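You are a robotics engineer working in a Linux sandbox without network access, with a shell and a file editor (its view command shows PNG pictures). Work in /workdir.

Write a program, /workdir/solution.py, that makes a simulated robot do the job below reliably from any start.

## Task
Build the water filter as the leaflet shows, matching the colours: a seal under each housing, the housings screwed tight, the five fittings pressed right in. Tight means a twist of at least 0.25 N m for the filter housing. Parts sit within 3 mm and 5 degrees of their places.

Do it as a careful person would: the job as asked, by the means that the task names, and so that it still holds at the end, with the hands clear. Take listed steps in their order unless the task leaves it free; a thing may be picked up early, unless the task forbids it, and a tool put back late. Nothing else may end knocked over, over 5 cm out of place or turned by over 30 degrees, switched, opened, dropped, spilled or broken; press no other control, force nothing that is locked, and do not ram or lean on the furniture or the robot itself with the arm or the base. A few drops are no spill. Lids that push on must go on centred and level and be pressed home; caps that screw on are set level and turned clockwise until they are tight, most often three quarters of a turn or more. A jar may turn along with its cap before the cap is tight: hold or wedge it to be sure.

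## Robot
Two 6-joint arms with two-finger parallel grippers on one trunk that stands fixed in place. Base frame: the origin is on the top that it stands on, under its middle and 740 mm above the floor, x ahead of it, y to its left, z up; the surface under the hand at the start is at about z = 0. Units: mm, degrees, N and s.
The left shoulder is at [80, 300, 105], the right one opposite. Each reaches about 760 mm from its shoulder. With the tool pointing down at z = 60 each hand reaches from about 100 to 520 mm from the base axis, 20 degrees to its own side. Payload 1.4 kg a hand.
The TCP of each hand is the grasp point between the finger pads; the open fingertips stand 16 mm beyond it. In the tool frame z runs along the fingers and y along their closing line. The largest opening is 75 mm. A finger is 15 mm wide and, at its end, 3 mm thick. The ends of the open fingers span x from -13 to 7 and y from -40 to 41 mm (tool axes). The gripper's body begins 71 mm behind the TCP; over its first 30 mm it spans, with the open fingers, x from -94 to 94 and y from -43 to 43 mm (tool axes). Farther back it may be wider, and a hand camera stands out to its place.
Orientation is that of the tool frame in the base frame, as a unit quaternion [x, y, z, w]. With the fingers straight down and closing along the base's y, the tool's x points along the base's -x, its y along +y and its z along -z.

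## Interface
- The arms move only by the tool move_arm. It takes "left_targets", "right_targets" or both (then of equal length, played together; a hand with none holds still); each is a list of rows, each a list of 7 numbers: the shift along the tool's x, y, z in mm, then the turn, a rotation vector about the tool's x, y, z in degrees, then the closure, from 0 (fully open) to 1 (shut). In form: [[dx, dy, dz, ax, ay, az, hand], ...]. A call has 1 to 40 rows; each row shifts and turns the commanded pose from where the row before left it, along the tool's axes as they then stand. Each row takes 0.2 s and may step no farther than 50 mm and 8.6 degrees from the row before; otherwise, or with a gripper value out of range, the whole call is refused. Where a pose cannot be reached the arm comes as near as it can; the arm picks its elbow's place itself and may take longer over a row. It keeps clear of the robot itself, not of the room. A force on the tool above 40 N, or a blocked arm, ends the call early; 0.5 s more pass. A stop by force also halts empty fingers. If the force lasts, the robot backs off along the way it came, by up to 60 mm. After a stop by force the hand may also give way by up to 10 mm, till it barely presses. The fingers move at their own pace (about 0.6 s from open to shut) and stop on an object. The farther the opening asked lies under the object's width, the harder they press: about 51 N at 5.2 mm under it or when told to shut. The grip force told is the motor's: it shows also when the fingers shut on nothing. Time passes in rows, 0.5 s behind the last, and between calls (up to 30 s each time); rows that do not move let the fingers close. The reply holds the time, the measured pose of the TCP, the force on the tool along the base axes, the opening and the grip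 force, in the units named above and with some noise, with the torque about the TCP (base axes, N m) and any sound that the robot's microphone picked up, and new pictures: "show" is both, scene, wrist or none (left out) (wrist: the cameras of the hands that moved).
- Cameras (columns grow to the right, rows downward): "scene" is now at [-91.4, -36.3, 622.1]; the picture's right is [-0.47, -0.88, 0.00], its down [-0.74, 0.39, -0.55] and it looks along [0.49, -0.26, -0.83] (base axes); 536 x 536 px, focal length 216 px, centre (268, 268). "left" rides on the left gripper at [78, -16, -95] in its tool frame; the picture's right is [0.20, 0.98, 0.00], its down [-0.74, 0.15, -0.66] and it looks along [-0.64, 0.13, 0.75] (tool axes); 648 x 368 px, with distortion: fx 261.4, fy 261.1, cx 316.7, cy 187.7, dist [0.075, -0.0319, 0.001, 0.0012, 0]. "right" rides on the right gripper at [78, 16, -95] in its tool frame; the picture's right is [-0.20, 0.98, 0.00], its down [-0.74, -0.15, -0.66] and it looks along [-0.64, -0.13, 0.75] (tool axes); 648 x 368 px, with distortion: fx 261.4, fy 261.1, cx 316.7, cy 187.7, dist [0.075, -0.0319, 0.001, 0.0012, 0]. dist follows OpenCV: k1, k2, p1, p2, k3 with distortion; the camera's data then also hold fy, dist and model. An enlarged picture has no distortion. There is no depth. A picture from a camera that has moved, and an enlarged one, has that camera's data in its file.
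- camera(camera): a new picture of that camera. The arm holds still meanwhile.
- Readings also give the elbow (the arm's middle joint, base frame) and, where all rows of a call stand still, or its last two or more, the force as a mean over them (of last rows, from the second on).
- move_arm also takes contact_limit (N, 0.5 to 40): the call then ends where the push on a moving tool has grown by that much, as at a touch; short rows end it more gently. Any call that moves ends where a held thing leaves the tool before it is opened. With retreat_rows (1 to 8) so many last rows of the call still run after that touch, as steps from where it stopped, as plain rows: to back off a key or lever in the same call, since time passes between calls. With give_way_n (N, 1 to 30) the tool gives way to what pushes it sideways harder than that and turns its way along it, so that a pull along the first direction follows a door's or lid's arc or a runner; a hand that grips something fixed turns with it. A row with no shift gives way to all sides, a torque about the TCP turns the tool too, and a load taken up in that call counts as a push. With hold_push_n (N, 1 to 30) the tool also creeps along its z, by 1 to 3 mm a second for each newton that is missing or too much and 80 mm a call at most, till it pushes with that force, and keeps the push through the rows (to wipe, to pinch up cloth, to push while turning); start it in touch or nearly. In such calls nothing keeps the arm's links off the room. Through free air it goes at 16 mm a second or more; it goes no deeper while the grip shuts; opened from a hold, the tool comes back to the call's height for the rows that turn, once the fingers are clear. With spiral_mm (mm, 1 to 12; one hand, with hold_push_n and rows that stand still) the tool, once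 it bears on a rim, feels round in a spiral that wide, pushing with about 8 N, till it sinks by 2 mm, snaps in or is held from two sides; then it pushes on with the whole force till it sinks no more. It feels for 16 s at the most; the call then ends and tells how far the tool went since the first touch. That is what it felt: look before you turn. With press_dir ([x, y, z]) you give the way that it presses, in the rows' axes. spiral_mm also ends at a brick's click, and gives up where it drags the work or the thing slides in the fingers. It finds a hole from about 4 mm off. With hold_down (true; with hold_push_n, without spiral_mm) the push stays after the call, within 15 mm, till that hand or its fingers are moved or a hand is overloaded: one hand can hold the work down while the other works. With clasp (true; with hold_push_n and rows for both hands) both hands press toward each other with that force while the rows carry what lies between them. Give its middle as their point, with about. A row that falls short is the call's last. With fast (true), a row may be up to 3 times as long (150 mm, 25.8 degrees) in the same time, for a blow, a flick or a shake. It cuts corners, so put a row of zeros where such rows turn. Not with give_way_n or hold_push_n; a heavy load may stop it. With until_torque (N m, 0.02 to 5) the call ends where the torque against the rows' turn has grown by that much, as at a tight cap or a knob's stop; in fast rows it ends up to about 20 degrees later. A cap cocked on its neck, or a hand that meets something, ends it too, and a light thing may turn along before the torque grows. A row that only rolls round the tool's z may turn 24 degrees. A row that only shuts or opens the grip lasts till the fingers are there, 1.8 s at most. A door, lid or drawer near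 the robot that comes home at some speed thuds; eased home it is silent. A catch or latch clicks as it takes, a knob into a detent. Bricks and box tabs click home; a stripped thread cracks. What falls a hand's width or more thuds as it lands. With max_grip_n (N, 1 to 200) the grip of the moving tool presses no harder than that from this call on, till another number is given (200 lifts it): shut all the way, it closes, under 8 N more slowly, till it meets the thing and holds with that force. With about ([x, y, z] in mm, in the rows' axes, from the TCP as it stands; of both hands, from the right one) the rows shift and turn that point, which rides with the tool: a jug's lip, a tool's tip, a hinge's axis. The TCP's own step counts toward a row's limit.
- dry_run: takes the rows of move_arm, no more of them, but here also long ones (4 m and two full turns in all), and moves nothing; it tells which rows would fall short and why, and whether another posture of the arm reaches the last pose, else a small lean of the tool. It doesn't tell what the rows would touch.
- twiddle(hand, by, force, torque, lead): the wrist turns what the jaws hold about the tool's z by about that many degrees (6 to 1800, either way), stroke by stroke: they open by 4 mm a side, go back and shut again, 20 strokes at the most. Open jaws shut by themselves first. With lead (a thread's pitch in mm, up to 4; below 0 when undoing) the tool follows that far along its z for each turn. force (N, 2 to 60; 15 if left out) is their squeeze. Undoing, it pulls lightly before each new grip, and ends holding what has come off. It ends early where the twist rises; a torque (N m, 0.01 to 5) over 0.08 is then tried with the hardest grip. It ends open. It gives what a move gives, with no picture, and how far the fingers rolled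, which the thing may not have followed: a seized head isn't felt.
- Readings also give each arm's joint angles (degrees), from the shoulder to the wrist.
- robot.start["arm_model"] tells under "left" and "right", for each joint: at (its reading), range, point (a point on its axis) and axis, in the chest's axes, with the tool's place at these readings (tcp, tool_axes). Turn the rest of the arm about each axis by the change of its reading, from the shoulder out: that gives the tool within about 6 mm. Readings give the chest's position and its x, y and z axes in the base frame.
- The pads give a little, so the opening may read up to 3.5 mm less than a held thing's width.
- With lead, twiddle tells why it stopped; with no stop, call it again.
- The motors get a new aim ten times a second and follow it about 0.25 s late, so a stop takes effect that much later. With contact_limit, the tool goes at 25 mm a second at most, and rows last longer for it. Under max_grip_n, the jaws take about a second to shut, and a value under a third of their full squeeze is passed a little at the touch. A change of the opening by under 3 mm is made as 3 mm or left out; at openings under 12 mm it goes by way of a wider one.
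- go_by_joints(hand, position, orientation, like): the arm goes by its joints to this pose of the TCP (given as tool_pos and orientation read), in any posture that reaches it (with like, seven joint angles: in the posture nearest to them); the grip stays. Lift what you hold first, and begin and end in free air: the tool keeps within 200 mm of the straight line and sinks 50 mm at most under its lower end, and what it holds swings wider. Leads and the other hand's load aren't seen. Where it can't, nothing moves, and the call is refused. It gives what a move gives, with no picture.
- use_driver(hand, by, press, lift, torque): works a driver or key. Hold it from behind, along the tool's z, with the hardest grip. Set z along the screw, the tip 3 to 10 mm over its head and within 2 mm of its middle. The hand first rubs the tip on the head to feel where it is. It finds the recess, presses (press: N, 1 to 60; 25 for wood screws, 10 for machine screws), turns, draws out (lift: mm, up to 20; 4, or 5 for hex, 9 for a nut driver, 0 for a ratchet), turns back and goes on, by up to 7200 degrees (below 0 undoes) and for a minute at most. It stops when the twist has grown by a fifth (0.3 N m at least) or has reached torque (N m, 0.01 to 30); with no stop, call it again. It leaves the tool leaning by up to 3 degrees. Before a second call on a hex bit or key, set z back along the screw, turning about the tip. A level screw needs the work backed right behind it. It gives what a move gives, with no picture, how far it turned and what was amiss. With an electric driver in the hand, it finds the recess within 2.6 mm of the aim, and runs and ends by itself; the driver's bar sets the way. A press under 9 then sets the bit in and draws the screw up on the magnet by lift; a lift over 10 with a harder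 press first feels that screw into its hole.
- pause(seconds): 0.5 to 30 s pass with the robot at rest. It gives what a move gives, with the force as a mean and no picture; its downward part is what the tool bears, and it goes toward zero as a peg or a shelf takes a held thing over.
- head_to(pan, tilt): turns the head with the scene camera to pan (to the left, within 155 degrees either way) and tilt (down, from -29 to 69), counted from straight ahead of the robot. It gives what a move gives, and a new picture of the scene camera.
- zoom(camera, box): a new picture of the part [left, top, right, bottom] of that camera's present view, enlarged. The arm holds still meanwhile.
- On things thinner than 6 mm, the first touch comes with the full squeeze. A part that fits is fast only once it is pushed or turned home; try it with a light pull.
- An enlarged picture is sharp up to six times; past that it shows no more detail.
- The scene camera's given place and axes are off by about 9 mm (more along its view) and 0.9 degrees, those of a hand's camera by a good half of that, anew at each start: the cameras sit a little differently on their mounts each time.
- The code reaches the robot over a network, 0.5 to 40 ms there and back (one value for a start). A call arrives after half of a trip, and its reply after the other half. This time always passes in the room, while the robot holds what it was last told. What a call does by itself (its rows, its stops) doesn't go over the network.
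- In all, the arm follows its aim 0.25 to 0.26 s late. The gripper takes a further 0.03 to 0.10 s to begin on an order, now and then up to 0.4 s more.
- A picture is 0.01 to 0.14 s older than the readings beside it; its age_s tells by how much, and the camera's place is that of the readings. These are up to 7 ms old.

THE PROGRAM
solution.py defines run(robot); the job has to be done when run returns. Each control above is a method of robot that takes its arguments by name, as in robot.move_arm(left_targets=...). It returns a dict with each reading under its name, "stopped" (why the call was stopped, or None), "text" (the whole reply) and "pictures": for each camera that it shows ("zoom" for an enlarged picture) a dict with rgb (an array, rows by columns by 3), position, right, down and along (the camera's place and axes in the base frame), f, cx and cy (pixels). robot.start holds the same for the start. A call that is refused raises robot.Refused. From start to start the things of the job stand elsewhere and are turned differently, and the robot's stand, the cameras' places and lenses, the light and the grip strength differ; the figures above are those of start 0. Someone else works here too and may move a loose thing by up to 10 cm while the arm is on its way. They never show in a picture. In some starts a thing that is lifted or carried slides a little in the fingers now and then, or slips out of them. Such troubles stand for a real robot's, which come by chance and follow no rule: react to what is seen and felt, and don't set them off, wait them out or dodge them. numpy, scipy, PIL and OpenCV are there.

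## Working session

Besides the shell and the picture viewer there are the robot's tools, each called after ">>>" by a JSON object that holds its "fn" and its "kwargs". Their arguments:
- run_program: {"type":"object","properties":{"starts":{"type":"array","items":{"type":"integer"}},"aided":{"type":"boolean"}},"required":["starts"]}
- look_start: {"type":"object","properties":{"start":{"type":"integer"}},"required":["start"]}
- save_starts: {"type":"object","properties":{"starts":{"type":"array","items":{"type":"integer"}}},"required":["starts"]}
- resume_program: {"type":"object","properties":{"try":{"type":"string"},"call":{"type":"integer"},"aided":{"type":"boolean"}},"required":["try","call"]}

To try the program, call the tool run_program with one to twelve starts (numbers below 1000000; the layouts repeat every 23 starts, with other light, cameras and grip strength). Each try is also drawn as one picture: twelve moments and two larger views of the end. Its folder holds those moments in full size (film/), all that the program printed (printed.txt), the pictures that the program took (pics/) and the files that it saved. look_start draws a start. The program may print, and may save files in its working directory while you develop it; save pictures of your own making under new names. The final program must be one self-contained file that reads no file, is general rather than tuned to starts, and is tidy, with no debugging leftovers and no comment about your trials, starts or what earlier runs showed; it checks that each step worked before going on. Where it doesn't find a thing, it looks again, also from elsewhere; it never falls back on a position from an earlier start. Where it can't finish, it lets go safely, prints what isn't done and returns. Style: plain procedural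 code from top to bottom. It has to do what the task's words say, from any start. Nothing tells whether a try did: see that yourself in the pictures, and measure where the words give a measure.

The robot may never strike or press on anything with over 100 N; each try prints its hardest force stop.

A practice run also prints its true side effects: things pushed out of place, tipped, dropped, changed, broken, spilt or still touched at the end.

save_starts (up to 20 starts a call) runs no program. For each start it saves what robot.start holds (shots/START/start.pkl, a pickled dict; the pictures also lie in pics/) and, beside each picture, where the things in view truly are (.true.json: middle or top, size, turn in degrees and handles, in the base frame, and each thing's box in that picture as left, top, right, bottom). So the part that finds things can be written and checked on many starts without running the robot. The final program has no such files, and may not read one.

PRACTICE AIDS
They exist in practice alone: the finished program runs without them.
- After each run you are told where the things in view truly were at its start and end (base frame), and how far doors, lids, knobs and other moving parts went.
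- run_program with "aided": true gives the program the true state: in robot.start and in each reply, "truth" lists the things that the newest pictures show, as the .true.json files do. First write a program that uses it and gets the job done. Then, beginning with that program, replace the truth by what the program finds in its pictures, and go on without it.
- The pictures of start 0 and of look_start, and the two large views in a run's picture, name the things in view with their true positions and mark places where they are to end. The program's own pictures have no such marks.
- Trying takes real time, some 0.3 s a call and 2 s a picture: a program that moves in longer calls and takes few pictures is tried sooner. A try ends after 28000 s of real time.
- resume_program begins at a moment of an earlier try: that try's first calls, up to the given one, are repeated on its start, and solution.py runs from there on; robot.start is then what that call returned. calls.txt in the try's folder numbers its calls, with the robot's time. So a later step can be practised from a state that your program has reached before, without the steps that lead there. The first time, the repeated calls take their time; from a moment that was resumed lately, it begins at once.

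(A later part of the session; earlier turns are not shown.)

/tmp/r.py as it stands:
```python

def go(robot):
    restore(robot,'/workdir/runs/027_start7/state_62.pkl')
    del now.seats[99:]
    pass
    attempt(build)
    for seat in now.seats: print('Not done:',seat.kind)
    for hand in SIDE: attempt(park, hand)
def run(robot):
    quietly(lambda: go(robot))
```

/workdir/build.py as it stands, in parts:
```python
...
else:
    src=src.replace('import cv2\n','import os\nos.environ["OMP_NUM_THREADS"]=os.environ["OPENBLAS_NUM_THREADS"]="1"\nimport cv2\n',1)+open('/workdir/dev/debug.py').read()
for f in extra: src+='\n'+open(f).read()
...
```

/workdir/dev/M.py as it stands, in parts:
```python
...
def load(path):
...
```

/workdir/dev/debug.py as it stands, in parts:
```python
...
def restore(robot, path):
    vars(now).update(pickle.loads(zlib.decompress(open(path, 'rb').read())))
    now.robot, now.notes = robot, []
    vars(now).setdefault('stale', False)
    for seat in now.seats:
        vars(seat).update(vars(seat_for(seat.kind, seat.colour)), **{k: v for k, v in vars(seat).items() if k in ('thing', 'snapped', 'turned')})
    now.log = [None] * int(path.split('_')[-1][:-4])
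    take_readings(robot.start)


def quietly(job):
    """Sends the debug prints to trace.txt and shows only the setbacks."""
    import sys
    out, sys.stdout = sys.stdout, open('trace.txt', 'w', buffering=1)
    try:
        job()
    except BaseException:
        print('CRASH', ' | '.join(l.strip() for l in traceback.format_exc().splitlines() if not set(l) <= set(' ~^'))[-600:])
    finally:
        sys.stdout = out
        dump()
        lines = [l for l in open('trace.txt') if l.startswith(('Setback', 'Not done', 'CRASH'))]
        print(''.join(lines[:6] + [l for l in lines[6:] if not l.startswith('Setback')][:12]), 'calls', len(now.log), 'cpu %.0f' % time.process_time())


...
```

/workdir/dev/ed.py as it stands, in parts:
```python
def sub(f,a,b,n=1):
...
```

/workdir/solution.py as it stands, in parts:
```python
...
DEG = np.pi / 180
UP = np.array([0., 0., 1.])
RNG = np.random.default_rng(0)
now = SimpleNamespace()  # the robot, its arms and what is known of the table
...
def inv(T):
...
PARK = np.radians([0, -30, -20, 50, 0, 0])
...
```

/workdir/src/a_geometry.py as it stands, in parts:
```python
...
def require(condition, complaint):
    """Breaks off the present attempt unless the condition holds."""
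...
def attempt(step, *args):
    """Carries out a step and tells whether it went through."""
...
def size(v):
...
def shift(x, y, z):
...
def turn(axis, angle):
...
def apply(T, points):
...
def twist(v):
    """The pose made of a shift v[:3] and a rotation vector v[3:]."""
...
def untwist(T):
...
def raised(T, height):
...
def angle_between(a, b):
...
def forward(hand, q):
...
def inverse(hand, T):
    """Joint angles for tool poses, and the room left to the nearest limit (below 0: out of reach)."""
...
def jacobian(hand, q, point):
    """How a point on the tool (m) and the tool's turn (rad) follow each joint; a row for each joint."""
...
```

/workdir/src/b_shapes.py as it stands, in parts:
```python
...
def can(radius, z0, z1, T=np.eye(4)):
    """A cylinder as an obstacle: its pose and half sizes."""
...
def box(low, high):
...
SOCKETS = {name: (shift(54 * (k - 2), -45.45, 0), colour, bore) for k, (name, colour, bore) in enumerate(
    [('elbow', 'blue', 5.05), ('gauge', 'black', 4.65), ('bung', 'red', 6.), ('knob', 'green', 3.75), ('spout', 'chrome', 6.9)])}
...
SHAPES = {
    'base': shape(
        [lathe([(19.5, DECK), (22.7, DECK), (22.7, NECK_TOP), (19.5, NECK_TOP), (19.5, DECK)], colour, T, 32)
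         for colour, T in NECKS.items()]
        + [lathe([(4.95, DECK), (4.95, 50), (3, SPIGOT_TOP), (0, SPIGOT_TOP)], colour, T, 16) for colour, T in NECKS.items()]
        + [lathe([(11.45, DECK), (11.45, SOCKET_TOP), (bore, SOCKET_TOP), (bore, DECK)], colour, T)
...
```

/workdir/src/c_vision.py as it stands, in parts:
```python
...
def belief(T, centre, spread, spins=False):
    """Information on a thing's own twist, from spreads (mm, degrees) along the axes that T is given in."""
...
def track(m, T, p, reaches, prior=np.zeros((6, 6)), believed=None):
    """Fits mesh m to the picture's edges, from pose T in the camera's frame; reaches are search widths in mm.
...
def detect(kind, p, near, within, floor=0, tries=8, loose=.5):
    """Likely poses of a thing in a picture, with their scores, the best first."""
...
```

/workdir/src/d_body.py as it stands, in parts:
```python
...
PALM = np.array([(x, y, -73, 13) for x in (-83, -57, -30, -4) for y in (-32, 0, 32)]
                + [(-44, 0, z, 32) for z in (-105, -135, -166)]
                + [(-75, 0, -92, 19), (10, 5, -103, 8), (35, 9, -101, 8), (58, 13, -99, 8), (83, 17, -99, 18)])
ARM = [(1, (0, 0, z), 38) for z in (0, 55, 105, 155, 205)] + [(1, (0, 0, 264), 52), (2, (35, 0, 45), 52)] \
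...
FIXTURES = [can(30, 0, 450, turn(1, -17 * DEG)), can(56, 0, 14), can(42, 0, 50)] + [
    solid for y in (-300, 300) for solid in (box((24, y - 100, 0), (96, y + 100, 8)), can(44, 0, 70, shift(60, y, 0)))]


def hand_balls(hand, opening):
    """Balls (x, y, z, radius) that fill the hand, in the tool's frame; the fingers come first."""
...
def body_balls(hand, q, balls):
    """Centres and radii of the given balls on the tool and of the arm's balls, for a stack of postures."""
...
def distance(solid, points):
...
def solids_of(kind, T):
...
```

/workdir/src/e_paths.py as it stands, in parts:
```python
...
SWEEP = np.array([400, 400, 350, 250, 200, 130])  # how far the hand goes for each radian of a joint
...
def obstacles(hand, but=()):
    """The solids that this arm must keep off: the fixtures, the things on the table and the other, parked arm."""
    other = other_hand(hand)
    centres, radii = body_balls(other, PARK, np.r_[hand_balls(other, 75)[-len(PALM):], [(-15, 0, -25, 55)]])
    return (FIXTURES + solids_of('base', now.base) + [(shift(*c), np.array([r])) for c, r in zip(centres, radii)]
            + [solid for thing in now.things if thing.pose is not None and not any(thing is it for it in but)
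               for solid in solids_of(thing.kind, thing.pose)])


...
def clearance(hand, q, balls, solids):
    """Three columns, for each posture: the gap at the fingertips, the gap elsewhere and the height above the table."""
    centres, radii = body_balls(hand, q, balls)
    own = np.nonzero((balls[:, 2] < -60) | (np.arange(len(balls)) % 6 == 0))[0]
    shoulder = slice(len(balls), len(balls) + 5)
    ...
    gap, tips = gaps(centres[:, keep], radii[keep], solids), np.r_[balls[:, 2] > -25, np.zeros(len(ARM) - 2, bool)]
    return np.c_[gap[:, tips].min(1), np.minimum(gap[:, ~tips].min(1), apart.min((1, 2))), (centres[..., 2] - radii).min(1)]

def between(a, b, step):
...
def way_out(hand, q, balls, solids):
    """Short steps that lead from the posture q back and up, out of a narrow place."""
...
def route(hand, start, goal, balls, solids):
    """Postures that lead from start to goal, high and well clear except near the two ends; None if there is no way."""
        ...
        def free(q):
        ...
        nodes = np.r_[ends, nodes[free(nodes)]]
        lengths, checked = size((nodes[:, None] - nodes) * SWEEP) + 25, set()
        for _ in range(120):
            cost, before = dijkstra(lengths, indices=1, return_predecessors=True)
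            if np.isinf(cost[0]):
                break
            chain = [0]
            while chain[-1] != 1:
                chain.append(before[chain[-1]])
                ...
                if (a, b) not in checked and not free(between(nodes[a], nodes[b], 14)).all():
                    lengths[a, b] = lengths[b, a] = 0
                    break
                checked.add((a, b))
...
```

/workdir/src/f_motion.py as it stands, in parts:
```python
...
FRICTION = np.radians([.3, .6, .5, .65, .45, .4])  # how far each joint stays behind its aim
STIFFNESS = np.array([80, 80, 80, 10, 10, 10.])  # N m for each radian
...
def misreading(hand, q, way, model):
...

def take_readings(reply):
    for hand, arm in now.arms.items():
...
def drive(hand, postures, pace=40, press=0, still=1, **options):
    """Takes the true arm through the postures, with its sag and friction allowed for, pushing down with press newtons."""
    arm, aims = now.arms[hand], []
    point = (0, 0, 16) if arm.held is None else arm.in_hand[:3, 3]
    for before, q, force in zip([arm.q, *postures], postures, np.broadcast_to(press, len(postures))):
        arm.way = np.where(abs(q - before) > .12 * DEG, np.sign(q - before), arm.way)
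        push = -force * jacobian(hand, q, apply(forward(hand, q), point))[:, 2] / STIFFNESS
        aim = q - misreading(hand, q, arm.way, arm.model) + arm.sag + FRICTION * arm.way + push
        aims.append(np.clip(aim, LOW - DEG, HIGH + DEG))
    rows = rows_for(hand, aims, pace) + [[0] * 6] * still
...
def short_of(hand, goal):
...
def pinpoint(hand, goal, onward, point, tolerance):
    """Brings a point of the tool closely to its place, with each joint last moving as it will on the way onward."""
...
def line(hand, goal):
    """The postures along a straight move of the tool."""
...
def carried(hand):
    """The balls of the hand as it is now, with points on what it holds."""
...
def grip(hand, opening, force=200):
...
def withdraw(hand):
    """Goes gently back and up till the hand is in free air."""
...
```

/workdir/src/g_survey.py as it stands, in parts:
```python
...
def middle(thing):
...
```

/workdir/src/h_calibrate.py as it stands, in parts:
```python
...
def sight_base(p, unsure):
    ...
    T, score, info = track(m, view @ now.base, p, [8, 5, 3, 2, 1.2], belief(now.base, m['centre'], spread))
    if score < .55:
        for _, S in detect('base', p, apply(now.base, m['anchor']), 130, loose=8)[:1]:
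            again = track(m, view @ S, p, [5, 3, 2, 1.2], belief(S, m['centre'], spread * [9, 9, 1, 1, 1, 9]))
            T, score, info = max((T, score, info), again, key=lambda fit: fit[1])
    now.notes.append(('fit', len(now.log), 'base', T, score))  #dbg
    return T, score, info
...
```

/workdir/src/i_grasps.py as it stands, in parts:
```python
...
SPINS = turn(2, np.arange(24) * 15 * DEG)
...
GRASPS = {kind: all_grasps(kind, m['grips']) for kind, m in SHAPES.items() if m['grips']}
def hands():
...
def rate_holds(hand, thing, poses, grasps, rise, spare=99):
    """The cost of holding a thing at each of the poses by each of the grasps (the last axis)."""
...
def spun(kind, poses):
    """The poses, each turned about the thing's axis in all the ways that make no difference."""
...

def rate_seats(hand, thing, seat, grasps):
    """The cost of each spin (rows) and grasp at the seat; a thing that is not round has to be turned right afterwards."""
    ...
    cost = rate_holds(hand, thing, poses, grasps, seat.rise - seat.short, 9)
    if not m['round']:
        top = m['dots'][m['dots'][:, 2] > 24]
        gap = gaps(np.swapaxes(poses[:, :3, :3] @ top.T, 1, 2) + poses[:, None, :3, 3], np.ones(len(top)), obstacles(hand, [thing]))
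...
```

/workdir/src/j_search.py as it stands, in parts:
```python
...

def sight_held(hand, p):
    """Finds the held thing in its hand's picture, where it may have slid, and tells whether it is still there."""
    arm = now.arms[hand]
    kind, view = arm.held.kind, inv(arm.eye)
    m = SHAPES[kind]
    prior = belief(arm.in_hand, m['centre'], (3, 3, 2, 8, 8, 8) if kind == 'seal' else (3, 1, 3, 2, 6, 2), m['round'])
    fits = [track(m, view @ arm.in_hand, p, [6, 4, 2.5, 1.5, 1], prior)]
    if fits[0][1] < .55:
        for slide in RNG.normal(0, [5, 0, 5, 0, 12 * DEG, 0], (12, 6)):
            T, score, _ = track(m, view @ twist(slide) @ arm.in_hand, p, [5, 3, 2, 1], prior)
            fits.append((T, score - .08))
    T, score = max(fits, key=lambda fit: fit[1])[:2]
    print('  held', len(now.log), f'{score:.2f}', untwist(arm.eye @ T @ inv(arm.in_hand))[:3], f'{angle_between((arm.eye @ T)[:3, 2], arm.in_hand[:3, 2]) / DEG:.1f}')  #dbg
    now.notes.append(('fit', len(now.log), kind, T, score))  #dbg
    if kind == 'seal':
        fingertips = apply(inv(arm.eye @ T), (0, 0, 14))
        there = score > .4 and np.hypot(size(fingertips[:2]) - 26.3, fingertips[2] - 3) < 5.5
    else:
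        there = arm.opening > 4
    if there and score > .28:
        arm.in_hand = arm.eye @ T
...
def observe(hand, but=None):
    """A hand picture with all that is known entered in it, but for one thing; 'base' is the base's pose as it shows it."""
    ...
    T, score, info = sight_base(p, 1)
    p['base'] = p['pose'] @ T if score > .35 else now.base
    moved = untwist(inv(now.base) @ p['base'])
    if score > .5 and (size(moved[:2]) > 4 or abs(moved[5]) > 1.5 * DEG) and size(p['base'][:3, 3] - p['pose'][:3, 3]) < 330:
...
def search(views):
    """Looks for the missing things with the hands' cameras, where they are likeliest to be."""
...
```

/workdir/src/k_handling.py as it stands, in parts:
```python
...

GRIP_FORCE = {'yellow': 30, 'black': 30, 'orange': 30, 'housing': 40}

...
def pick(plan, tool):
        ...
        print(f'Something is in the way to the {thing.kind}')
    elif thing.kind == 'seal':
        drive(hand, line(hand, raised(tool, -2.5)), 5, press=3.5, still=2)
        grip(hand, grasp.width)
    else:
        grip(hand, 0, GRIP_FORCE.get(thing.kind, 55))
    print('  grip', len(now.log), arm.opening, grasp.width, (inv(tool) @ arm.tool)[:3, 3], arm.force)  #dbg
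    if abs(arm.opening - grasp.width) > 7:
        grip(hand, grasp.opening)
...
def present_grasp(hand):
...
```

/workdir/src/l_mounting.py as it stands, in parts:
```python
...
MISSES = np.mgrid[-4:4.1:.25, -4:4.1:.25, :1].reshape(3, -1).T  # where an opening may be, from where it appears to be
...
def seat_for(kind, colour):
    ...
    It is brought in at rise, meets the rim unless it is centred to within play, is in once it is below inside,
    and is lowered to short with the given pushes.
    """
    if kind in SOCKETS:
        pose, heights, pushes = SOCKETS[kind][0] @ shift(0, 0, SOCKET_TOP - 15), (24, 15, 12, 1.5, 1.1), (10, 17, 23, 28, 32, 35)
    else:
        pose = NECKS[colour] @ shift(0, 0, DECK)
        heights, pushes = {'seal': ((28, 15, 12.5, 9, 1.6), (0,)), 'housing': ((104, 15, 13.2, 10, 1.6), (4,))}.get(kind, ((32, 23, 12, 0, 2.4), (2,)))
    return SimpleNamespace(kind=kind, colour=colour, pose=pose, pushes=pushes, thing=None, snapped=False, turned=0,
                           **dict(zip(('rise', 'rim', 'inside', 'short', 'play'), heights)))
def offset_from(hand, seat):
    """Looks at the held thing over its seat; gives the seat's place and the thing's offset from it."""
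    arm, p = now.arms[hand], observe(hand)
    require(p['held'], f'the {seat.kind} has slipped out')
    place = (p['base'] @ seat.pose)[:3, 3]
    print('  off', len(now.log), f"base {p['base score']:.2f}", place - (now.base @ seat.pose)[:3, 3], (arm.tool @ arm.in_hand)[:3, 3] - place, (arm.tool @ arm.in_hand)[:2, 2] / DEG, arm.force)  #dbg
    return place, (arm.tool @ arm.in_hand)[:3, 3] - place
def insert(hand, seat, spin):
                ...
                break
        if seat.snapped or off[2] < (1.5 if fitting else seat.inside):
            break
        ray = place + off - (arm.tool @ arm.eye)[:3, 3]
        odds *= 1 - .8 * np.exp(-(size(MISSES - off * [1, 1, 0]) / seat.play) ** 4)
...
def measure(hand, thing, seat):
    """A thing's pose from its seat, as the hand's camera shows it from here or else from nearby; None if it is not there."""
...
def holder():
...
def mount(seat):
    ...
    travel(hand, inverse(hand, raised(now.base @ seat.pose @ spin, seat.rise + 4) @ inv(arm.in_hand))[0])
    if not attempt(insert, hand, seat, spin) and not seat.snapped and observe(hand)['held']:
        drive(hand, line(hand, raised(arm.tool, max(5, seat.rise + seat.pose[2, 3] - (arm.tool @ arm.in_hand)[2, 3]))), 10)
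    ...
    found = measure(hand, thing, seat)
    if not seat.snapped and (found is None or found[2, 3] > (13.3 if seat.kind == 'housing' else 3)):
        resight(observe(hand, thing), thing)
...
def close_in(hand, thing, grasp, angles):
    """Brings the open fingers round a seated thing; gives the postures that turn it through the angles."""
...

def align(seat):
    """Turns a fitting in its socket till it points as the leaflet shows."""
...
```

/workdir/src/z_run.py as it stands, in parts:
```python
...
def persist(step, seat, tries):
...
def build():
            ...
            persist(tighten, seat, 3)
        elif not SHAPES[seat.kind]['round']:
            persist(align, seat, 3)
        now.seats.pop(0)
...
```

```bash
cd /workdir && cp -r src /tmp/src_old4 && python - <<'E'
exec(open('/workdir/dev/ed.py').read())
sub('e_paths', "(centres[..., 2] - radii).min(1)]", "(centres[..., 2] - radii)[:, keep].min(1)]")
sub('e_paths', "    return (FIXTURES + solids_of('base', now.base) + [(shift", "    return (FIXTURES + [FOOTING] + solids_of('base', now.base) + [(shift")
sub('d_body', "    solid for y in (-300, 300) for solid in (box((24, y - 100, 0), (96, y + 100, 8)), can(44, 0, 70, shift(60, y, 0)))]\n",
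 "    solid for y in (-300, 300) for solid in (box((24, y - 100, 0), (96, y + 100, 8)), can(44, 0, 70, shift(60, y, 0)))]\nFOOTING = box((0, -400, 0), (96, 400, 20))  # the robot counts this strip as part of its body\n")
sub('e_paths', """        lengths, checked = size((nodes[:, None] - nodes) * SWEEP) + 25, set()
        for _ in range(120):
""", """        lengths, checked = size((nodes[:, None] - nodes) * SWEEP) + 25, set()
        for k in range(300):
            if k == 12:
                for end, part in np.ndindex(2, 4):
                    blocked = ~free(ends[end] + (nodes - ends[end]) * (.1, .25, .45, .7)[part])
                    lengths[end, blocked] = lengths[blocked, end] = 0
""")
E
cat dev/ed.py; cat > /tmp/t.py <<'E'
exec(open('/workdir/dev/M.py').read())
for path in ('/workdir/runs/029_start14/state_591.pkl','/workdir/runs/029_start9/state_248.pkl'):
  load(path)
  for k in range(4):
    hand=holder();arm=now.arms[hand];seat=now.seats[0]
    cost = rate_seats(hand, arm.held, seat, [present_grasp(hand)])[:, 0]
    spin=SPINS[cost.argmin()]
    goal=inverse(hand, raised(now.base @ seat.pose @ spin, seat.rise + 4) @ inv(arm.in_hand))[0]
    balls,solids=carried(hand),obstacles(hand)
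    t=time.time();r=route(hand,arm.q,goal,balls,solids)
    print(time.time()-t, None if r is None else forward(hand,r)[:,:3,3].round().tolist())
E
python /tmp/t.py
```

```text
def sub(f,a,b,n=1):
    s=open('/workdir/src/'+f).read();assert s.count(a)==1 or (n==0 and a in s),(f,s.count(a),a);open('/workdir/src/'+f,'w').write(s.replace(a,b))
def redef(f,name,text):
    import re
    s=open('/workdir/src/'+f).read();m=re.search(r'^def '+name+r'\(.*?(?=^\n\n\S|\Z)',s,re.S|re.M);assert m,name
    open('/workdir/src/'+f,'w').write(s[:m.start()]+text.strip('\n')+'\n'+s[m.end():])
3.0824615955352783 None
2.9843175411224365 None
3.4768989086151123 None
3.818260431289673 None
1.4666404724121094 None
1.539336919784546 None
1.7748761177062988 None
1.576188564300537 NoneTraceback (most recent call last):
  File "<stdin>", line 2, in <module>
  File "<string>", line 2, in sub
FileNotFoundError: [Errno 2] No such file or directory: '/workdir/src/e_paths'
```

```bash
cd /workdir && cat > dev/ed.py <<'E'
import glob as _g
def _p(f): return _g.glob('/workdir/src/'+f+'*')[0]
def sub(f,a,b,n=1):
    s=open(_p(f)).read();assert s.count(a)==1 or (n==0 and a in s),(f,s.count(a),a);open(_p(f),'w').write(s.replace(a,b))
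def redef(f,name,text):
    import re
    s=open(_p(f)).read();m=re.search(r'^def '+name+r'\(.*?(?=^\n\n\S|\Z)',s,re.S|re.M);assert m,name
    open(_p(f),'w').write(s[:m.start()]+text.strip('\n')+'\n'+s[m.end():])
E
python - <<'E'
exec(open('/workdir/dev/ed.py').read())
sub('e', "(centres[..., 2] - radii).min(1)]", "(centres[..., 2] - radii)[:, keep].min(1)]")
sub('e', "    return (FIXTURES + solids_of('base', now.base) + [(shift", "    return (FIXTURES + [FOOTING] + solids_of('base', now.base) + [(shift")
sub('d', "    solid for y in (-300, 300) for solid in (box((24, y - 100, 0), (96, y + 100, 8)), can(44, 0, 70, shift(60, y, 0)))]\n",
 "    solid for y in (-300, 300) for solid in (box((24, y - 100, 0), (96, y + 100, 8)), can(44, 0, 70, shift(60, y, 0)))]\nFOOTING = box((0, -400, 0), (96, 400, 20))  # the robot counts this strip as part of its body\n")
sub('e', """        lengths, checked = size((nodes[:, None] - nodes) * SWEEP) + 25, set()
        for _ in range(120):
""", """        lengths, checked = size((nodes[:, None] - nodes) * SWEEP) + 25, set()
        for k in range(300):
            if k == 12:
                for end, part in np.ndindex(2, 4):
                    blocked = ~free(ends[end] + (nodes - ends[end]) * (.1, .25, .45, .7)[part])
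                    lengths[end, blocked] = lengths[blocked, end] = 0
""")
E
python /tmp/t.py
```

```text
2.343536138534546 [[294.0, 16.0, 265.0], [335.0, -172.0, 245.0], [328.0, -208.0, 228.0], [332.0, -204.0, 220.0], [329.0, -206.0, 208.0]]
5.38418984413147 [[292.0, -14.0, 235.0], [350.0, -156.0, 240.0], [333.0, -204.0, 224.0], [329.0, -206.0, 208.0]]
6.262858867645264 [[288.0, 8.0, 268.0], [337.0, -160.0, 258.0], [331.0, -203.0, 222.0], [329.0, -206.0, 208.0]]
1.8609976768493652 [[316.0, -21.0, 287.0], [337.0, -155.0, 248.0], [330.0, -206.0, 223.0], [329.0, -206.0, 208.0]]
1.1322684288024902 [[123.0, -62.0, 102.0], [331.0, -136.0, 258.0], [338.0, -225.0, 183.0], [316.0, -249.0, 136.0], [316.0, -249.0, 115.0]]
3.200594425201416 [[126.0, -64.0, 98.0], [326.0, -155.0, 230.0], [319.0, -248.0, 137.0], [316.0, -249.0, 115.0]]
1.2131695747375488 [[126.0, -68.0, 99.0], [311.0, -129.0, 257.0], [324.0, -250.0, 172.0], [311.0, -251.0, 138.0], [316.0, -249.0, 115.0]]
4.020999193191528 None
```

```bash
cd /workdir && cat > /tmp/t.py <<'E'
exec(open('/workdir/dev/M.py').read())
load('/workdir/runs/029_start9/state_248.pkl')
hand=holder();arm=now.arms[hand];seat=now.seats[0]
cost = rate_seats(hand, arm.held, seat, [present_grasp(hand)])[:, 0]
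spin=SPINS[cost.argmin()]
goal=inverse(hand, raised(now.base @ seat.pose @ spin, seat.rise + 4) @ inv(arm.in_hand))[0]
balls,solids=carried(hand),obstacles(hand)
for k in range(5):
    l,a=way_out(hand,arm.q,balls,solids),way_out(hand,goal,balls,solids)
    ends=np.array([l[-1],a[-1]]);print(forward(hand,ends)[:,:3,3].round().tolist(),clearance(hand,ends,balls,solids).tolist())
start,goal=ends
share = np.clip(RNG.uniform(-.6, 1.6, (260, 1)), 0, 1)
nodes, lift = start + share * (goal - start), RNG.random((260, 1))
nodes += lift * ((PARK - nodes) * [0, 1, 1, 1, .3, 0] + RNG.normal(0, .3, nodes.shape) * RNG.random((260, 1)))
c=clearance(hand,nodes,balls,solids);print((c>[25,25,115]).mean(0),(inverse(hand,forward(hand,nodes))[1]>3*DEG).mean())
for e in ends:
    q=e+np.linspace(0,.5,11)[:,None]*(PARK-e)*[0,1,1,1,.3,0];print(np.c_[forward(hand,q)[:,:3,3],clearance(hand,q,balls,solids)].round())
print([(t.kind,middle(t).round()) for t in now.things if t.pose is not None],now.base)
E
python /tmp/t.py
```

```text
[[126.0, -63.0, 99.0], [316.0, -249.0, 135.0]] [[26.0, 26.0, 48.36212536483629], [26.0, 26.0, 83.68838279076624]]
[[124.0, -62.0, 98.0], [321.0, -247.0, 141.0]] [[26.0, 26.0, 47.71749260340333], [26.0, 26.0, 90.74159060617336]]
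[[127.0, -64.0, 98.0], [303.0, -252.0, 135.0]] [[26.0, 26.0, 47.435844339135414], [26.0, 26.0, 84.78737988459542]]
[[128.0, -59.0, 96.0], [315.0, -247.0, 142.0]] [[26.0, 26.0, 45.883557785247596], [26.0, 26.0, 90.65644700095916]]
[[122.0, -61.0, 95.0], [314.0, -253.0, 138.0]] [[26.0, 26.0, 44.82704805847699], [26.0, 26.0, 88.10024278614868]]
[0.91 0.96 0.8 ] 0.926923076923077
[[122. -61.  95.  26.  26.  45.]
 [126. -48. 110.  26.  26.  59.]
 [130. -35. 127.  26.  26.  75.]
 [133. -24. 145.  26.  26.  92.]
 [136. -14. 164.  26.  26. 110.]
 [138.  -5. 184.  26.  26. 130.]
 [140.   2. 205.  26.  26. 151.]
 [142.   8. 227.  26.  26. 169.]
 [143.  13. 249.  26.  26. 169.]
 [144.  16. 273.  26.  26. 168.]
 [144.  17. 297.  26.  26. 167.]]
[[ 314. -253.  138.   26.   26.   88.]
 [ 323. -251.  152.   26.   26.  101.]
 [ 332. -250.  166.   26.   26.  114.]
 [ 340. -248.  182.   26.   26.  129.]
 [ 347. -247.  198.   26.   26.  145.]
 [ 353. -246.  215.   26.   26.  162.]
 [ 358. -245.  233.   26.   26.  170.]
 [ 362. -245.  251.   26.   26.  169.]
 [ 365. -244.  270.   26.   26.  169.]
 [ 366. -244.  290.   26.   26.  168.]
 [ 367. -244.  310.   26.   26.  168.]]
[('rack', array([ 386., -412.,   13.])), ('board', array([ 419., -163.,    2.])), ('seal', array([316., -76.,  33.])), ('seal', array([ 316., -250.,   34.])), ('seal', array([ 316., -163.,   33.])), ('yellow', array([316., -76.,  76.])), ('housing', array([239., 101.,  28.])), ('housing', array([405.,  12.,  28.])), ('housing', array([420., 111.,  53.])), ('black', array([ 316., -163.,   78.])), ('knob', array([ 497., -234.,   15.])), ('bung', array([ 507., -147.,   10.])), ('elbow', array([ 196., -330.,    9.])), ('gauge', array([ 486., -312.,   18.])), ('spout', array([ 297., -428.,   35.]))] [[   0.      1.      0.    285.31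]
 [  -1.      0.      0.   -162.64]
 [   0.      0.      1.      0.  ]
 [   0.      0.      0.      1.  ]]
```

```bash
cd /workdir && cat >> /tmp/t.py <<'E'
at_ends = clearance(hand, ends, balls, solids)
for wanted, slope in (((25, 25, 115), (.12, .12, .35)), ((18, 18, 50), (.06, .06, .15)), ((8, 10, 20), (.02, .02, .05))):
  for e in ends:
    ok=[]
    for n in nodes[:100]:
        q=between(e,n,14)
        away = size((q[:, None] - ends) * SWEEP)[..., None]
        need = np.minimum(wanted, (at_ends - 2 + away * slope).min(1))
        reachable = inverse(hand, forward(hand, q))
        ok.append([*(clearance(hand, q, balls, solids) >= need).all(0),(size(reachable[0] - q) < .01).all(),(reachable[1] > np.minimum(3 * DEG, away.min((1, 2)) / 2000)).all()])
    print(np.mean(ok,0),np.all(ok,1).mean())
E
python /tmp/t.py | tail -6
```

```text
[0.71 0.97 0.73 0.98 0.95] 0.63
[0.41 0.96 0.61 0.98 0.95] 0.36
[0.75 0.98 1.   0.98 0.95] 0.69
[0.46 0.98 0.99 0.98 0.95] 0.41
[0.77 0.98 1.   0.98 0.95] 0.71
[0.56 0.98 1.   0.98 0.95] 0.51
```

```bash
cd /workdir && python - <<'E'
exec(open('/workdir/dev/ed.py').read())
sub('e', """        lengths, checked = size((nodes[:, None] - nodes) * SWEEP) + 25, set()
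        for k in range(300):
            if k == 12:
                for end, part in np.ndindex(2, 4):
                    blocked = ~free(ends[end] + (nodes - ends[end]) * (.1, .25, .45, .7)[part])
                    lengths[end, blocked] = lengths[blocked, end] = 0
            cost, before = dijkstra(lengths, indices=1, return_predecessors=True)
""", """        lengths, checked = size((nodes[:, None] - nodes) * SWEEP) + 25, set()
        doubt = np.maximum(150 - clearance(hand, nodes, balls, solids)[:, 2], 0) / 2
        for _ in range(200):
            cost, before = dijkstra(lengths + doubt, indices=1, return_predecessors=True)
""")
sub('e', """                    lengths[a, b] = lengths[b, a] = 0
""", """                    lengths[a, b] = lengths[b, a] = np.inf
                    doubt[[a, b]] += 80
""")
E
cat > /tmp/t.py <<'E'
exec(open('/workdir/dev/M.py').read())
ts=[]
for path in sorted(glob.glob('/workdir/runs/029_start*/state_*.pkl')):
  load(path)
  if not holder(): continue
  hand=holder();arm=now.arms[hand];seat=now.seats[0];seat.short=seat.short
  cost = rate_seats(hand, arm.held, seat, [present_grasp(hand)])[:, 0]
  spin=SPINS[cost.argmin()]
  goal=inverse(hand, raised(now.base @ seat.pose @ spin, seat.rise + 4) @ inv(arm.in_hand))[0]
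  balls,solids=carried(hand),obstacles(hand)
  t=time.time();r=route(hand,arm.q,goal,balls,solids);ts.append((time.time()-t,-1 if r is None else (size(np.diff(np.r_[[arm.q],r],axis=0)*SWEEP).sum()/max(size((goal-arm.q)*SWEEP),100))))
print(np.array(ts).T)
E
python /tmp/t.py
```

```text
[[0.06 0.2  0.55 0.19 0.72 0.5  0.76 0.62 0.12 0.25 0.16 1.16 1.03 1.01 1.44 1.   1.03 0.94 1.55 0.09 0.06 0.08 0.19 0.07 0.21 0.07 0.05 0.07 0.05 0.37 0.26 0.1  1.84 1.82 0.14 0.73 0.14 0.11 0.12
  0.06 1.05 0.97 0.05 0.08 0.1  0.07 0.06 0.05 0.05 0.05 0.06 0.09 0.16 0.08 0.5  0.53 0.6  0.5  0.76 0.64 0.61 0.57 0.1 ]
 [1.27 1.25 1.31 1.11 1.25 1.26 1.27 1.22 1.14 1.32 1.46 1.22 1.17 1.2  1.23 1.18 1.16 1.17 1.26 1.49 1.11 1.27 1.32 1.12 1.74 2.65 1.71 1.87 0.89 1.31 1.33 1.88 1.22 1.38 1.1  1.22 1.28 1.56 1.2
  1.19 1.16 1.16 1.2  1.91 1.2  1.47 1.34 1.68 1.09 1.31 1.23 1.26 1.42 1.32 1.45 1.51 1.45 1.48 1.54 1.48 1.53 1.45 1.37]]
```

```bash
cd /workdir && python - <<'E'
exec(open('/workdir/dev/ed.py').read())
redef('j','sight_held','''
def sight_held(hand, p):
    """Finds the held thing in its hand's picture, where it may have slid, and tells whether it is still there."""
    arm = now.arms[hand]
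    kind, view = arm.held.kind, inv(arm.eye)
    m, small = SHAPES[kind], kind in SOCKETS and kind != 'spout'
    spread = (3, 3, 2, 8, 8, 8) if kind == 'seal' else (2, 1, 2, 1.5, 1.5, 2) if small else (3, 1, 3, 2, 6, 2)
    prior = belief(arm.in_hand, m['centre'], spread, m['round'])
    fits = [track(m, view @ arm.in_hand, p, [6, 4, 2.5, 1.5, 1][small:], prior)]
    if fits[0][1] < (.36 if small else .55):
        for slide in RNG.normal(0, [5, 0, 5, 0, 12 * DEG, 0], (12, 6)):
            T, score, _ = track(m, view @ twist(slide) @ arm.in_hand, p, [5, 3, 2, 1], prior)
            fits.append((T, score - (.2 if small else .08)))
    T, score = max(fits, key=lambda fit: fit[1])[:2]
    print('  held', len(now.log), f'{score:.2f}', untwist(arm.eye @ T @ inv(arm.in_hand))[:3], f'{angle_between((arm.eye @ T)[:3, 2], arm.in_hand[:3, 2]) / DEG:.1f}', arm.opening)  #dbg
    now.notes.append(('fit', len(now.log), kind, T, score))  #dbg
    if arm.opening > 3 and score > .28:
        arm.in_hand = arm.eye @ T
    return arm.opening > 3
''')
sub('k',"""GRIP_FORCE = {'yellow': 30,""","""GRIP_FORCE = {'seal': 14, 'yellow': 30,""")
sub('k',"""    elif thing.kind == 'seal':
        drive(hand, line(hand, raised(tool, -2.5)), 5, press=3.5, still=2)
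        grip(hand, grasp.width)
    else:
        grip(""","""    else:
        if thing.kind == 'seal':
            drive(hand, line(hand, raised(tool, -2.5)), 5, press=3.5, still=2)
        grip(""")
sub('k',"if abs(arm.opening - grasp.width) > 7:","if abs(arm.opening - grasp.width) > 7 or arm.opening < 3:")
sub('l',"'seal': ((28, 15, 12.5, 9, 1.6), (0,))","'seal': ((28, 15, 18, 13, 1.6), (0,))")
sub('l',"""        if seat.snapped or off[2] < (1.5 if fitting else seat.inside):
            break
""","""        if seat.snapped or off[2] < (1.5 if fitting else seat.inside) and (seat.kind != 'seal' or size(off[:2]) < 2):
            break
""")
E
python dev/resume.py 029_start22 924
```

```text
1978 lines
029_start22 924
```

>>> {"fn": "resume_program", "kwargs": {"try": "029_start22", "call": 924}}

```text
start 22: the program ran to its end; ended at 2211 s after 107 calls; force stops 0; side effects: wf bung is still touched; picture: runs/033_start22/film.png
truly, at the start (base frame, mm): filter base middle [293.0, -115.0, 27.0], turned -90.0 degrees; seal ring middle [426.0, -28.0, 19.0], turned 90.0 degrees; sediment cartridge middle [138.0, -73.0, 48.0], turned 131.0 degrees; seal ring middle [426.0, -115.0, 19.0], turned 90.0 degrees; carbon cartridge middle [512.0, 23.0, 48.0], turned 30.0 degrees; seal ring middle [426.0, -202.0, 19.0], turned 90.0 degrees; resin cartridge middle [273.0, 86.0, 48.0], turned -132.0 degrees; filter housing middle [144.0, 61.0, 28.0], turned -22.0 degrees; filter housing middle [362.0, 106.0, 28.0], turned 146.0 degrees; filter housing middle [475.0, 154.0, 28.0], turned 40.0 degrees; inlet elbow middle [499.0, -261.0, 8.0], turned -90.0 degrees; pressure gauge middle [609.0, -357.0, 19.0], turned -109.0 degrees; drain bung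 middle [494.0, -111.0, 11.0], turned -88.0 degrees; tap knob middle [413.0, -408.0, 15.0], turned -66.0 degrees; swan spout middle [258.0, -360.0, 75.0], turned -90.0 degrees; pilot nozzle middle [398.0, 300.0, 38.0], turned 90.0 degrees
truly, at the end (base frame, mm): filter base middle [270.0, -116.0, 27.0], turned -87.0 degrees; seal ring middle [301.0, -114.0, 32.0], turned -103.0 degrees; sediment cartridge middle [297.0, -28.0, 78.0], turned 93.0 degrees; seal ring middle [304.0, -202.0, 32.0], turned 26.0 degrees; carbon cartridge middle [300.0, -115.0, 78.0], turned 27.0 degrees; seal ring middle [296.0, -28.0, 32.0], turned 39.0 degrees; resin cartridge middle [305.0, -202.0, 78.0], turned -44.0 degrees; filter housing middle [300.0, -115.0, 88.0], turned 178.0 degrees; filter housing middle [296.0, -28.0, 88.0], turned 56.0 degrees; filter housing middle [304.0, -202.0, 88.0], turned -77.0 degrees; inlet elbow middle [499.0, -261.0, 8.0], turned -90.0 degrees; pressure gauge middle [609.0, -357.0, 19.0], turned -109.0 degrees; drain bung middle [315.0, 303.0, 520.0], turned 165.0 degrees; tap knob middle [413.0, -408.0, 15.0], turned -66.0 degrees; swan spout middle [258.0, -360.0, 75.0], turned -90.0 degrees
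Setback: the left arm was out of reach
Setback: the bung has to be brought in anew
Setback: the left hand did not get to its place
Setback: the left arm was out of reach
Setback: the bung has to be brought in anew
Setback: the left arm was out of reach
Not done: bung
Not done: gauge
Not done: elbow
Not done: spout
Not done: knob
 calls 1031 cpu 14
```

```bash
cd /workdir && cut -c1-150 runs/033_start22/trace.txt | grep -v "^right_\|^left_" | head -40; grep "BASE MOVED" runs/029_start22/trace.txt; python dev/l.py 033_start22 960 969 | cut -c1-200
```

```text
PLAN 925 bung 8.4 left [ 486.2 -115.6   10.1]   [ 0.8  0.  -0.6] [-19.2   0.   28.6] [  0   0 -28]
  travel 926 9.8 [-0.5  1.4  0.3]
  seen 929 bung 1.01 0.98 [ 486.5 -118.4    9.3] [ 0.4 -2.7 -0.8] [-0.  1.  0.]
  at 933 [-0.4  0.6  1. ] [-4.1  4.6  0.1]
  grip 934 19.8 20.5 [-0.7  0.3  1.3] [-1.7  2.4  0.8]
  held 936 0.68 [ 0.9  0.4 -0.4] 0.2 19.6
SEAT 936 bung 2.1 270
== 936 held bung cpu 7 t 2057
  held 938 0.68 [ 0.2  0.3 -0.4] 0.3 19.6
  off 938 base 0.56 [0.1 0.6 0.2] [-1.   0.3 22.8] [ 0.  -0.8] [-1.3 -4.1  0.1]
  held 940 0.58 [ 0.2 -0.2 -0.2] 0.1 19.6
  off 940 base 0.56 [0.2 0.7 0.3] [-0.3  0.8 19.1] [ 0.1 -0.3] [-0.8 -4.4  0.7]
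  push 946 10 False [-1.3  4.1 12. ]
  held 947 0.59 [-0.  -0.5 -0.1] 0.2 19.6
  off 947 base 0.55 [-1.1  1.  -3.6] [-0.2  0.1  5.3] [-0.3  0. ] [-1.3  4.1 12. ]
STOP 948  [0.9, 0.4, -0.1]
left joints allow a turn about the tool's z of: [20.0, [-1.1  3.3 14. ] [  0.6   5.6   4.   -1.3 -16.7   0.6]
Setback: the left arm was out of reach
   at 948 ['insert', 'drive', 'send']
  held 949 0.63 [ 0.1 -0.4 -0.2] 0.2 19.6
Setback: the bung has to be brought in anew
   at 950 ['mount']
  held 951 0.60 [ 0.1 -0.  -0.2] 0.1 19.6
SEAT 953 bung 2.4 270
== 953 held bung cpu 8 t 2087
  travel 954 24.7 [-6.5 -9.8 -1.4]
Setback: the left hand did not get to its place
   at 954 ['mount', 'travel']
  held 955 0.62 [ 0.1  0.1 -0. ] 0.0 19.6
SEAT 957 bung 2.5 270
== 957 held bung cpu 8 t 2094
  held 959 0.61 [0.1 0.3 0.1] 0.2 19.6
  off 959 base 0.34 [0. 0. 0.] [ 1.3  0.2 31.7] [-0.1  0.4] [-0.2 -2.3 -0.1]
  held 961 0.61 [-0.1 -0.4  0.2] 0.2 19.6
  off 961 base 0.15 [0. 0. 0.] [ 1.6  0.2 22.9] [-0.3  0. ] [0.  0.5 1.3]
  push 965 10 False [-1.4 -0.3 13. ]
  held 966 0.73 [-0.2  0.4  0.4] 0.3 19.6
  off 966 base 0.07 [0. 0. 0.] [-0.8 -0.1 -1.3] [ 0.  -0.1] [-1.4 -0.3 13. ]
STOP 967  [0.1, 0.6, 0.3]
left joints allow a turn about the tool's z of: [30.0, [-0.8 -2.  15. ] [  0.3   4.4   2.9  -0.7 -15.9   0.2]
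960 4 turn [ 0.9 -0.1  0.8] pos [ 233.4 -121.8   91.9] q [-88.1  39.9  -8.5  58.8  52.8  87.5] op 19.6 56.9 [0.  0.5 1.3] [0.03, 0.03, 0.03]  []
961 camera
962 10 turn [-0.1 -0.2 -0.1] pos [ 232.8 -121.3   88.5] q [-88.1  39.6  -7.6  57.6  52.2  87.8] op 19.6 56.9 [0.  0.4 1.2] [0.02, 0.04, 0.01]  []
963 10 turn [0.2 0.3 0.1] pos [ 231.6 -122.4   87.8] q [-88.2  40.4  -8.7  58.9  52.3  87.2] op 19.6 57.3 [-0.7  0.5  1. ] [0.02, 0.06, 0.0]  []
964 10 turn [-0.   0.2 -0.1] pos [ 231.9 -122.3   71.2] q [-88.3  41.7  -6.6  55.3  53.   87.1] op 19.6 57.4 [-0.5  1.3  0.5] [0.06, 0.13, -0.04]  []
965 11 turn [  3.2 -10.3   3.1] pos [ 230.9 -122.1   68. ] q [-88.3  41.7  -6.4  55.1  52.2  87.1] op 19.6 56.5 [-1.4 -0.3 13. ] [-0.02, 0.29, -0.08]  []
966 camera
967 8 turn [ 1.5 -6.8  1. ] pos [ 230.8 -122.3   67.4] q [-88.3  41.7  -6.2  54.8  52.1  87.2] op 19.6 57.6 [-0.8 -2.  15. ] [-0.1, 0.28, -0.04]  []
968 camera
969 7 turn [ 0.  -0.  -0.2] pos [ 232.5 -121.8   67.6] q [-87.5  41.5  -8.3  57.6  48.5  87.6] op 19.6 57.3 [-1.7 -0.6  7.9] [-0.21, 0.04, 0.0]  []
```

```bash
cd /workdir && python - <<'E'
exec(open('/workdir/dev/ed.py').read())
sub('d',"FOOTING = box((0, -400, 0), (96, 400, 20))","FOOTING = box((0, -400, -200), (96, 400, 20))")
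sub('f',"""        push = -force * jacobian(hand, q, apply(forward(hand, q), point))[:, 2] / STIFFNESS
        aim = q - misreading(hand, q, arm.way, arm.model) + arm.sag + FRICTION * arm.way + push
""","""        push = force * spring(hand, q, apply(forward(hand, q), point))
        aim = q - misreading(hand, q, arm.way, arm.model) + arm.sag + FRICTION * arm.way + push
""")
sub('f',"""def take_readings(reply):""","""def spring(hand, q, point):
    \"\"\"How far each joint's aim has to lie beyond q for each newton of downward push at a point.\"\"\"
    return -jacobian(hand, q, point)[..., 2] / STIFFNESS


def take_readings(reply):""")
sub('i',"""def rate_seats(hand, thing, seat, grasps):""","""def rate_pushes(hand, poses, grasps):
    \"\"\"The cost of pushing hard on a thing at each of the poses by each of the grasps; over 20 where the arm would refuse.\"\"\"
    q = inverse(hand, poses[..., None, :, :] @ np.array([grasp.tool for grasp in grasps]))[0]
    beyond = 36 * spring(hand, q, poses[..., None, :3, 3])
    centres, radii = body_balls(hand, q + beyond, hand_balls(hand, 30)[-len(PALM):])
    gap = np.min([(distance(solid, centres) - radii)[..., :-len(ARM)].min(-1) for solid in (FOOTING, FIXTURES[0])], 0)
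    refused = (gap < 20) | (inverse(hand, forward(hand, q + beyond))[1] < 0)
    return (size(beyond[..., 3:]) / (14 * DEG)) ** 2 + 20 * refused


def rate_seats(hand, thing, seat, grasps):""")
sub('i',"""    if not m['round']:
        top =""","""    if thing.kind in SOCKETS:
        cost += np.minimum(rate_pushes(hand, poses, grasps) / 2, 3)
    if not m['round']:
        top =""")
sub('h',"""    if score < .55:
        for _, S in detect('base', p, apply(now.base, m['anchor']), 130, loose=8)[:1]:
            again = track(m, view @ S, p, [5, 3, 2, 1.2], belief(S, m['centre'], spread * [9, 9, 1, 1, 1, 9]))
            T, score, info = max((T, score, info), again, key=lambda fit: fit[1])
""","""    if score < .5:
        guesses = [S for _, S in detect('base', p, apply(now.base, m['anchor']), 130, loose=8)[:1]]
        for S in guesses + [now.base @ turn(2, a) @ shift(13, 0, 0) @ turn(2, -a) for a in np.arange(7) * 2 * np.pi / 7]:
            again = track(m, view @ S, p, [9, 5, 3, 2, 1.2], belief(S, m['centre'], spread * [9, 9, 1, 1, 1, 9]))
            if again[1] > score + .05:
                T, score, info = again
""")
sub('j',"""    p['base'] = p['pose'] @ T if score > .35 else now.base
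""","""    p['base'], p['base seen'] = p['pose'] @ T if score > .35 else now.base, score > .35
""")
sub('l',"thing=None, snapped=False, turned=0,","thing=None, entered=False, snapped=False, turned=0,")
sub('l',"""    require(p['held'], f'the {seat.kind} has slipped out')
""","""    require(p['held'], f'the {seat.kind} has slipped out')
    require(p['base seen'], 'the base is not to be seen')
""")
sub('l',"(24, 15, 12, 1.5, 1.1), (10, 17, 23, 28, 32, 35)","(24, 15, 12, 1.5, 1.1), (10,)")
sub('l',"pose, heights, pushes = SOCKETS","pose, heights, push = SOCKETS")
sub('l',", 1.1), (10,)",", 1.1), 9")
sub('l',"heights, pushes = {'seal': ((28, 15, 18, 13, 1.6), (0,)), 'housing': ((104, 15, 13.2, 10, 1.6), (4,))}.get(kind, ((32, 23, 12, 0, 2.4), (2,)))",
 "heights, push = {'seal': ((28, 15, 18, 13, 1.6), 0), 'housing': ((104, 15, 13.2, 10, 1.6), 4)}.get(kind, ((32, 23, 12, 0, 2.4), 2))")
sub('l',"pushes=pushes,","push=push,")
sub('l',"with the given pushes.","with the given push.")
redef('l','insert','''
def push_home(hand, seat, tool):
    """Pushes the fitting that the hand holds harder and harder, till it snaps in."""
    q = inverse(hand, tool)[0]
    for push in (16, 21, 25, 29, 32, 35):
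        seat.snapped = seat.snapped or 'snap' in drive(hand, [q], 5, press=push, still=2)['text']
        print('  push', len(now.log), push, seat.snapped, (inv(tool) @ now.arms[hand].tool)[:3, 3], now.arms[hand].force)  #dbg
        if seat.snapped:
            break
    drive(hand, [q], 12, press=1)


def insert(hand, seat, spin):
    """Lowers the held thing into its seat, trying other spots as long as it meets the rim."""
    arm, fitting = now.arms[hand], seat.kind in SOCKETS
    odds, aim = np.exp(-(size(MISSES) / 2.2) ** 2), np.zeros(3)
    catches = np.exp(-(size(MISSES[:, None] - MISSES) / seat.play) ** 4)

    def tool_at(height):
        facing = arm.tool @ arm.in_hand if SHAPES[seat.kind]['round'] else now.base @ seat.pose @ spin
        return shift(*place + aim + height * UP) @ turn(2, np.arctan2(facing[1, 0], facing[0, 0])) @ inv(arm.in_hand)

    planned = arm.in_hand
    place, off = offset_from(hand, seat)
    require(size(apply(arm.in_hand @ inv(planned), [(0, 0, 0), (0, 0, -60)]) - [(0, 0, 0), (0, 0, -60)]).max() < 9,
            f'the {seat.kind} has slid in the fingers')
    if seat.kind == 'housing':
        pinpoint(hand, tool_at(seat.rise), tool_at(seat.rise - 12), arm.in_hand[:3, 3], 2)
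        drive(hand, line(hand, tool_at(78)), 8, still=2)
        require(short_of(hand, tool_at(78)) < 10, 'the housing has caught on the cartridge')
    for _ in range(12 if fitting else 4):
        drive(hand, line(hand, tool_at(seat.rim + 8)), 10, still=2)
        place, off = offset_from(hand, seat)
        pinpoint(hand, tool_at(seat.rim + 4), tool_at(seat.rim - 6), arm.in_hand[:3, 3], seat.play * .6)
        path = line(hand, tool_at(seat.short - 1))
        seat.snapped = 'snap' in drive(hand, [*path, path[-1]], 5, press=[0] * len(path) + [seat.push], still=2)['text']
        place, off = offset_from(hand, seat)
        if seat.snapped or off[2] < seat.inside and (seat.kind != 'seal' or size(off[:2]) < 2):
            seat.entered = True
            break
        ray = place + off - (arm.tool @ arm.eye)[:3, 3]
        odds *= 1 - .8 * np.exp(-(size(MISSES - off * [1, 1, 0]) / seat.play) ** 4)
        odds *= np.exp(-(size(MISSES + ray * [1, 1, 0] * np.clip(seat.rim - off[2], -2, 2) / ray[2]) / 4) ** 2)
        aim = MISSES[(catches @ odds).argmax()]
        print('  MISS', len(now.log), 'next', aim)  #dbg
    require(seat.entered or not fitting, f'the {seat.kind} does not go in')
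    if fitting and rate_pushes(hand, arm.tool @ arm.in_hand, [present_grasp(hand)])[0] < 6:
        push_home(hand, seat, tool_at(0))
    elif seat.push:
        drive(hand, line(hand, tool_at(off[2] + 1))[-1:], 12)
''')
sub('l',"""    if not attempt(insert, hand, seat, spin) and not seat.snapped and observe(hand)['held']:""","""    seat.entered = False
    if not attempt(insert, hand, seat, spin) and not seat.entered and observe(hand)['held']:
        arm.held.trouble[hand] += 1.5""")
sub('l',"""    if not seat.snapped and (found is None or found[2, 3] > (13.3 if seat.kind == 'housing' else 3)):""",
"""    if not seat.snapped and (found is None or found[2, 3] > (13.3 if seat.kind == 'housing' else 11 if seat.kind in SOCKETS else 3)):""")
sub('l',"""def align(seat):""",'''def press(seat):
    """Grips a fitting anew that has not snapped into its socket yet, and pushes it home."""
    thing, options = seat.thing, []
    poses, grasps = spun(thing.kind, thing.pose), GRASPS[thing.kind]
    for hand in hands():
        cost = rate_holds(hand, thing, poses, grasps, 0) + rate_pushes(hand, poses, grasps) + [grasp.cost for grasp in grasps]
        options.append((cost.min() + thing.trouble[hand], hand, *np.unravel_index(cost.argmin(), cost.shape)))
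    cost, hand, spin, g = min(options)
    print('PRESS', len(now.log), f'{cost:.1f}', hand, inv(grasps[g].tool)[:3, 2], inv(grasps[g].tool)[:3, 3])  #dbg
    require(cost < np.inf, f'the {thing.kind} cannot be pressed')
    thing.trouble[hand] += 1.5
    q = close_in(hand, thing, grasps[g], np.array([spin * 15 * DEG]))[0]
    grip(hand, 0, 55)
    push_home(hand, seat, raised(forward(hand, q), (now.base @ seat.pose - thing.pose)[2, 3]))
    grip(hand, grasps[g].opening)
    withdraw(hand)
    found = measure(hand, thing, seat)
    require(seat.snapped or found is not None and found[2, 3] < 1, f'the {thing.kind} is not pressed home')


def align(seat):''')
sub('f',"    point = (0, 0, 16) if arm.held is None else arm.in_hand[:3, 3]\n","    point = (0, 0, 12) if arm.held is None else arm.in_hand[:3, 3]\n")
sub('z',"""        elif not SHAPES[seat.kind]['round']:
""","""        if seat.kind in SOCKETS and not seat.snapped:
            persist(press, seat, 3)
        if not SHAPES[seat.kind]['round']:
""")
E
sed -i "s/if k in ('thing', 'snapped', 'turned')/if k in ('thing', 'snapped', 'turned', 'entered')/" dev/debug.py
python - <<'E'
s=open('/workdir/dev/debug.py').read()
s=s.replace("print(''.join(lines[:6] + [l for l in lines[6:] if not l.startswith('Setback')][:12])","print(''.join([l[9:] for l in lines if l.startswith('Setback')][:6] + [l for l in lines if l.startswith('Not')][:1] + [l for l in lines if l.startswith('CRASH')])")
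open('/workdir/dev/debug.py','w').write(s)
E
python dev/resume.py 029_start22 924
```

```text
2028 lines
029_start22 924
```

>>> {"fn": "resume_program", "kwargs": {"try": "029_start22", "call": 924}}

```text
start 22: the program ran to its end; ended at 2570 s after 285 calls; force stops 0; side effects: wf elbow is still touched; picture: runs/034_start22/film.png
truly, at the start (base frame, mm): filter base middle [293.0, -115.0, 27.0], turned -90.0 degrees; seal ring middle [426.0, -28.0, 19.0], turned 90.0 degrees; sediment cartridge middle [138.0, -73.0, 48.0], turned 131.0 degrees; seal ring middle [426.0, -115.0, 19.0], turned 90.0 degrees; carbon cartridge middle [512.0, 23.0, 48.0], turned 30.0 degrees; seal ring middle [426.0, -202.0, 19.0], turned 90.0 degrees; resin cartridge middle [273.0, 86.0, 48.0], turned -132.0 degrees; filter housing middle [144.0, 61.0, 28.0], turned -22.0 degrees; filter housing middle [362.0, 106.0, 28.0], turned 146.0 degrees; filter housing middle [475.0, 154.0, 28.0], turned 40.0 degrees; inlet elbow middle [499.0, -261.0, 8.0], turned -90.0 degrees; pressure gauge middle [609.0, -357.0, 19.0], turned -109.0 degrees; drain bung middle [494.0, -111.0, 11.0], turned -88.0 degrees; tap knob middle [413.0, -408.0, 15.0], turned -66.0 degrees; swan spout middle [258.0, -360.0, 75.0], turned -90.0 degrees; pilot nozzle middle [398.0, 300.0, 38.0], turned 90.0 degrees
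truly, at the end (base frame, mm): filter base middle [287.0, -114.0, 27.0], turned -87.0 degrees; seal ring middle [318.0, -112.0, 32.0], turned -103.0 degrees; sediment cartridge middle [314.0, -26.0, 78.0], turned 92.0 degrees; seal ring middle [321.0, -199.0, 32.0], turned 26.0 degrees; carbon cartridge middle [317.0, -113.0, 78.0], turned 26.0 degrees; seal ring middle [313.0, -26.0, 32.0], turned 39.0 degrees; resin cartridge middle [321.0, -200.0, 78.0], turned -46.0 degrees; filter housing middle [317.0, -113.0, 88.0], turned 178.0 degrees; filter housing middle [313.0, -26.0, 88.0], turned 56.0 degrees; filter housing middle [321.0, -200.0, 88.0], turned -77.0 degrees; inlet elbow middle [313.0, 303.0, 522.0], turned -178.0 degrees; pressure gauge middle [239.0, -62.0, 52.0], turned -123.0 degrees; drain bung middle [241.0, -116.0, 49.0], turned -154.0 degrees; tap knob middle [413.0, -408.0, 15.0], turned -66.0 degrees; swan spout middle [258.0, -360.0, 75.0], turned -90.0 degrees
the right arm was out of reach
the right arm was out of reach
the left arm was out of reach
the elbow has to be brought in anew
the left arm was out of reach
the base is not to be seen
Not done: elbow
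 calls 1209 cpu 75
```

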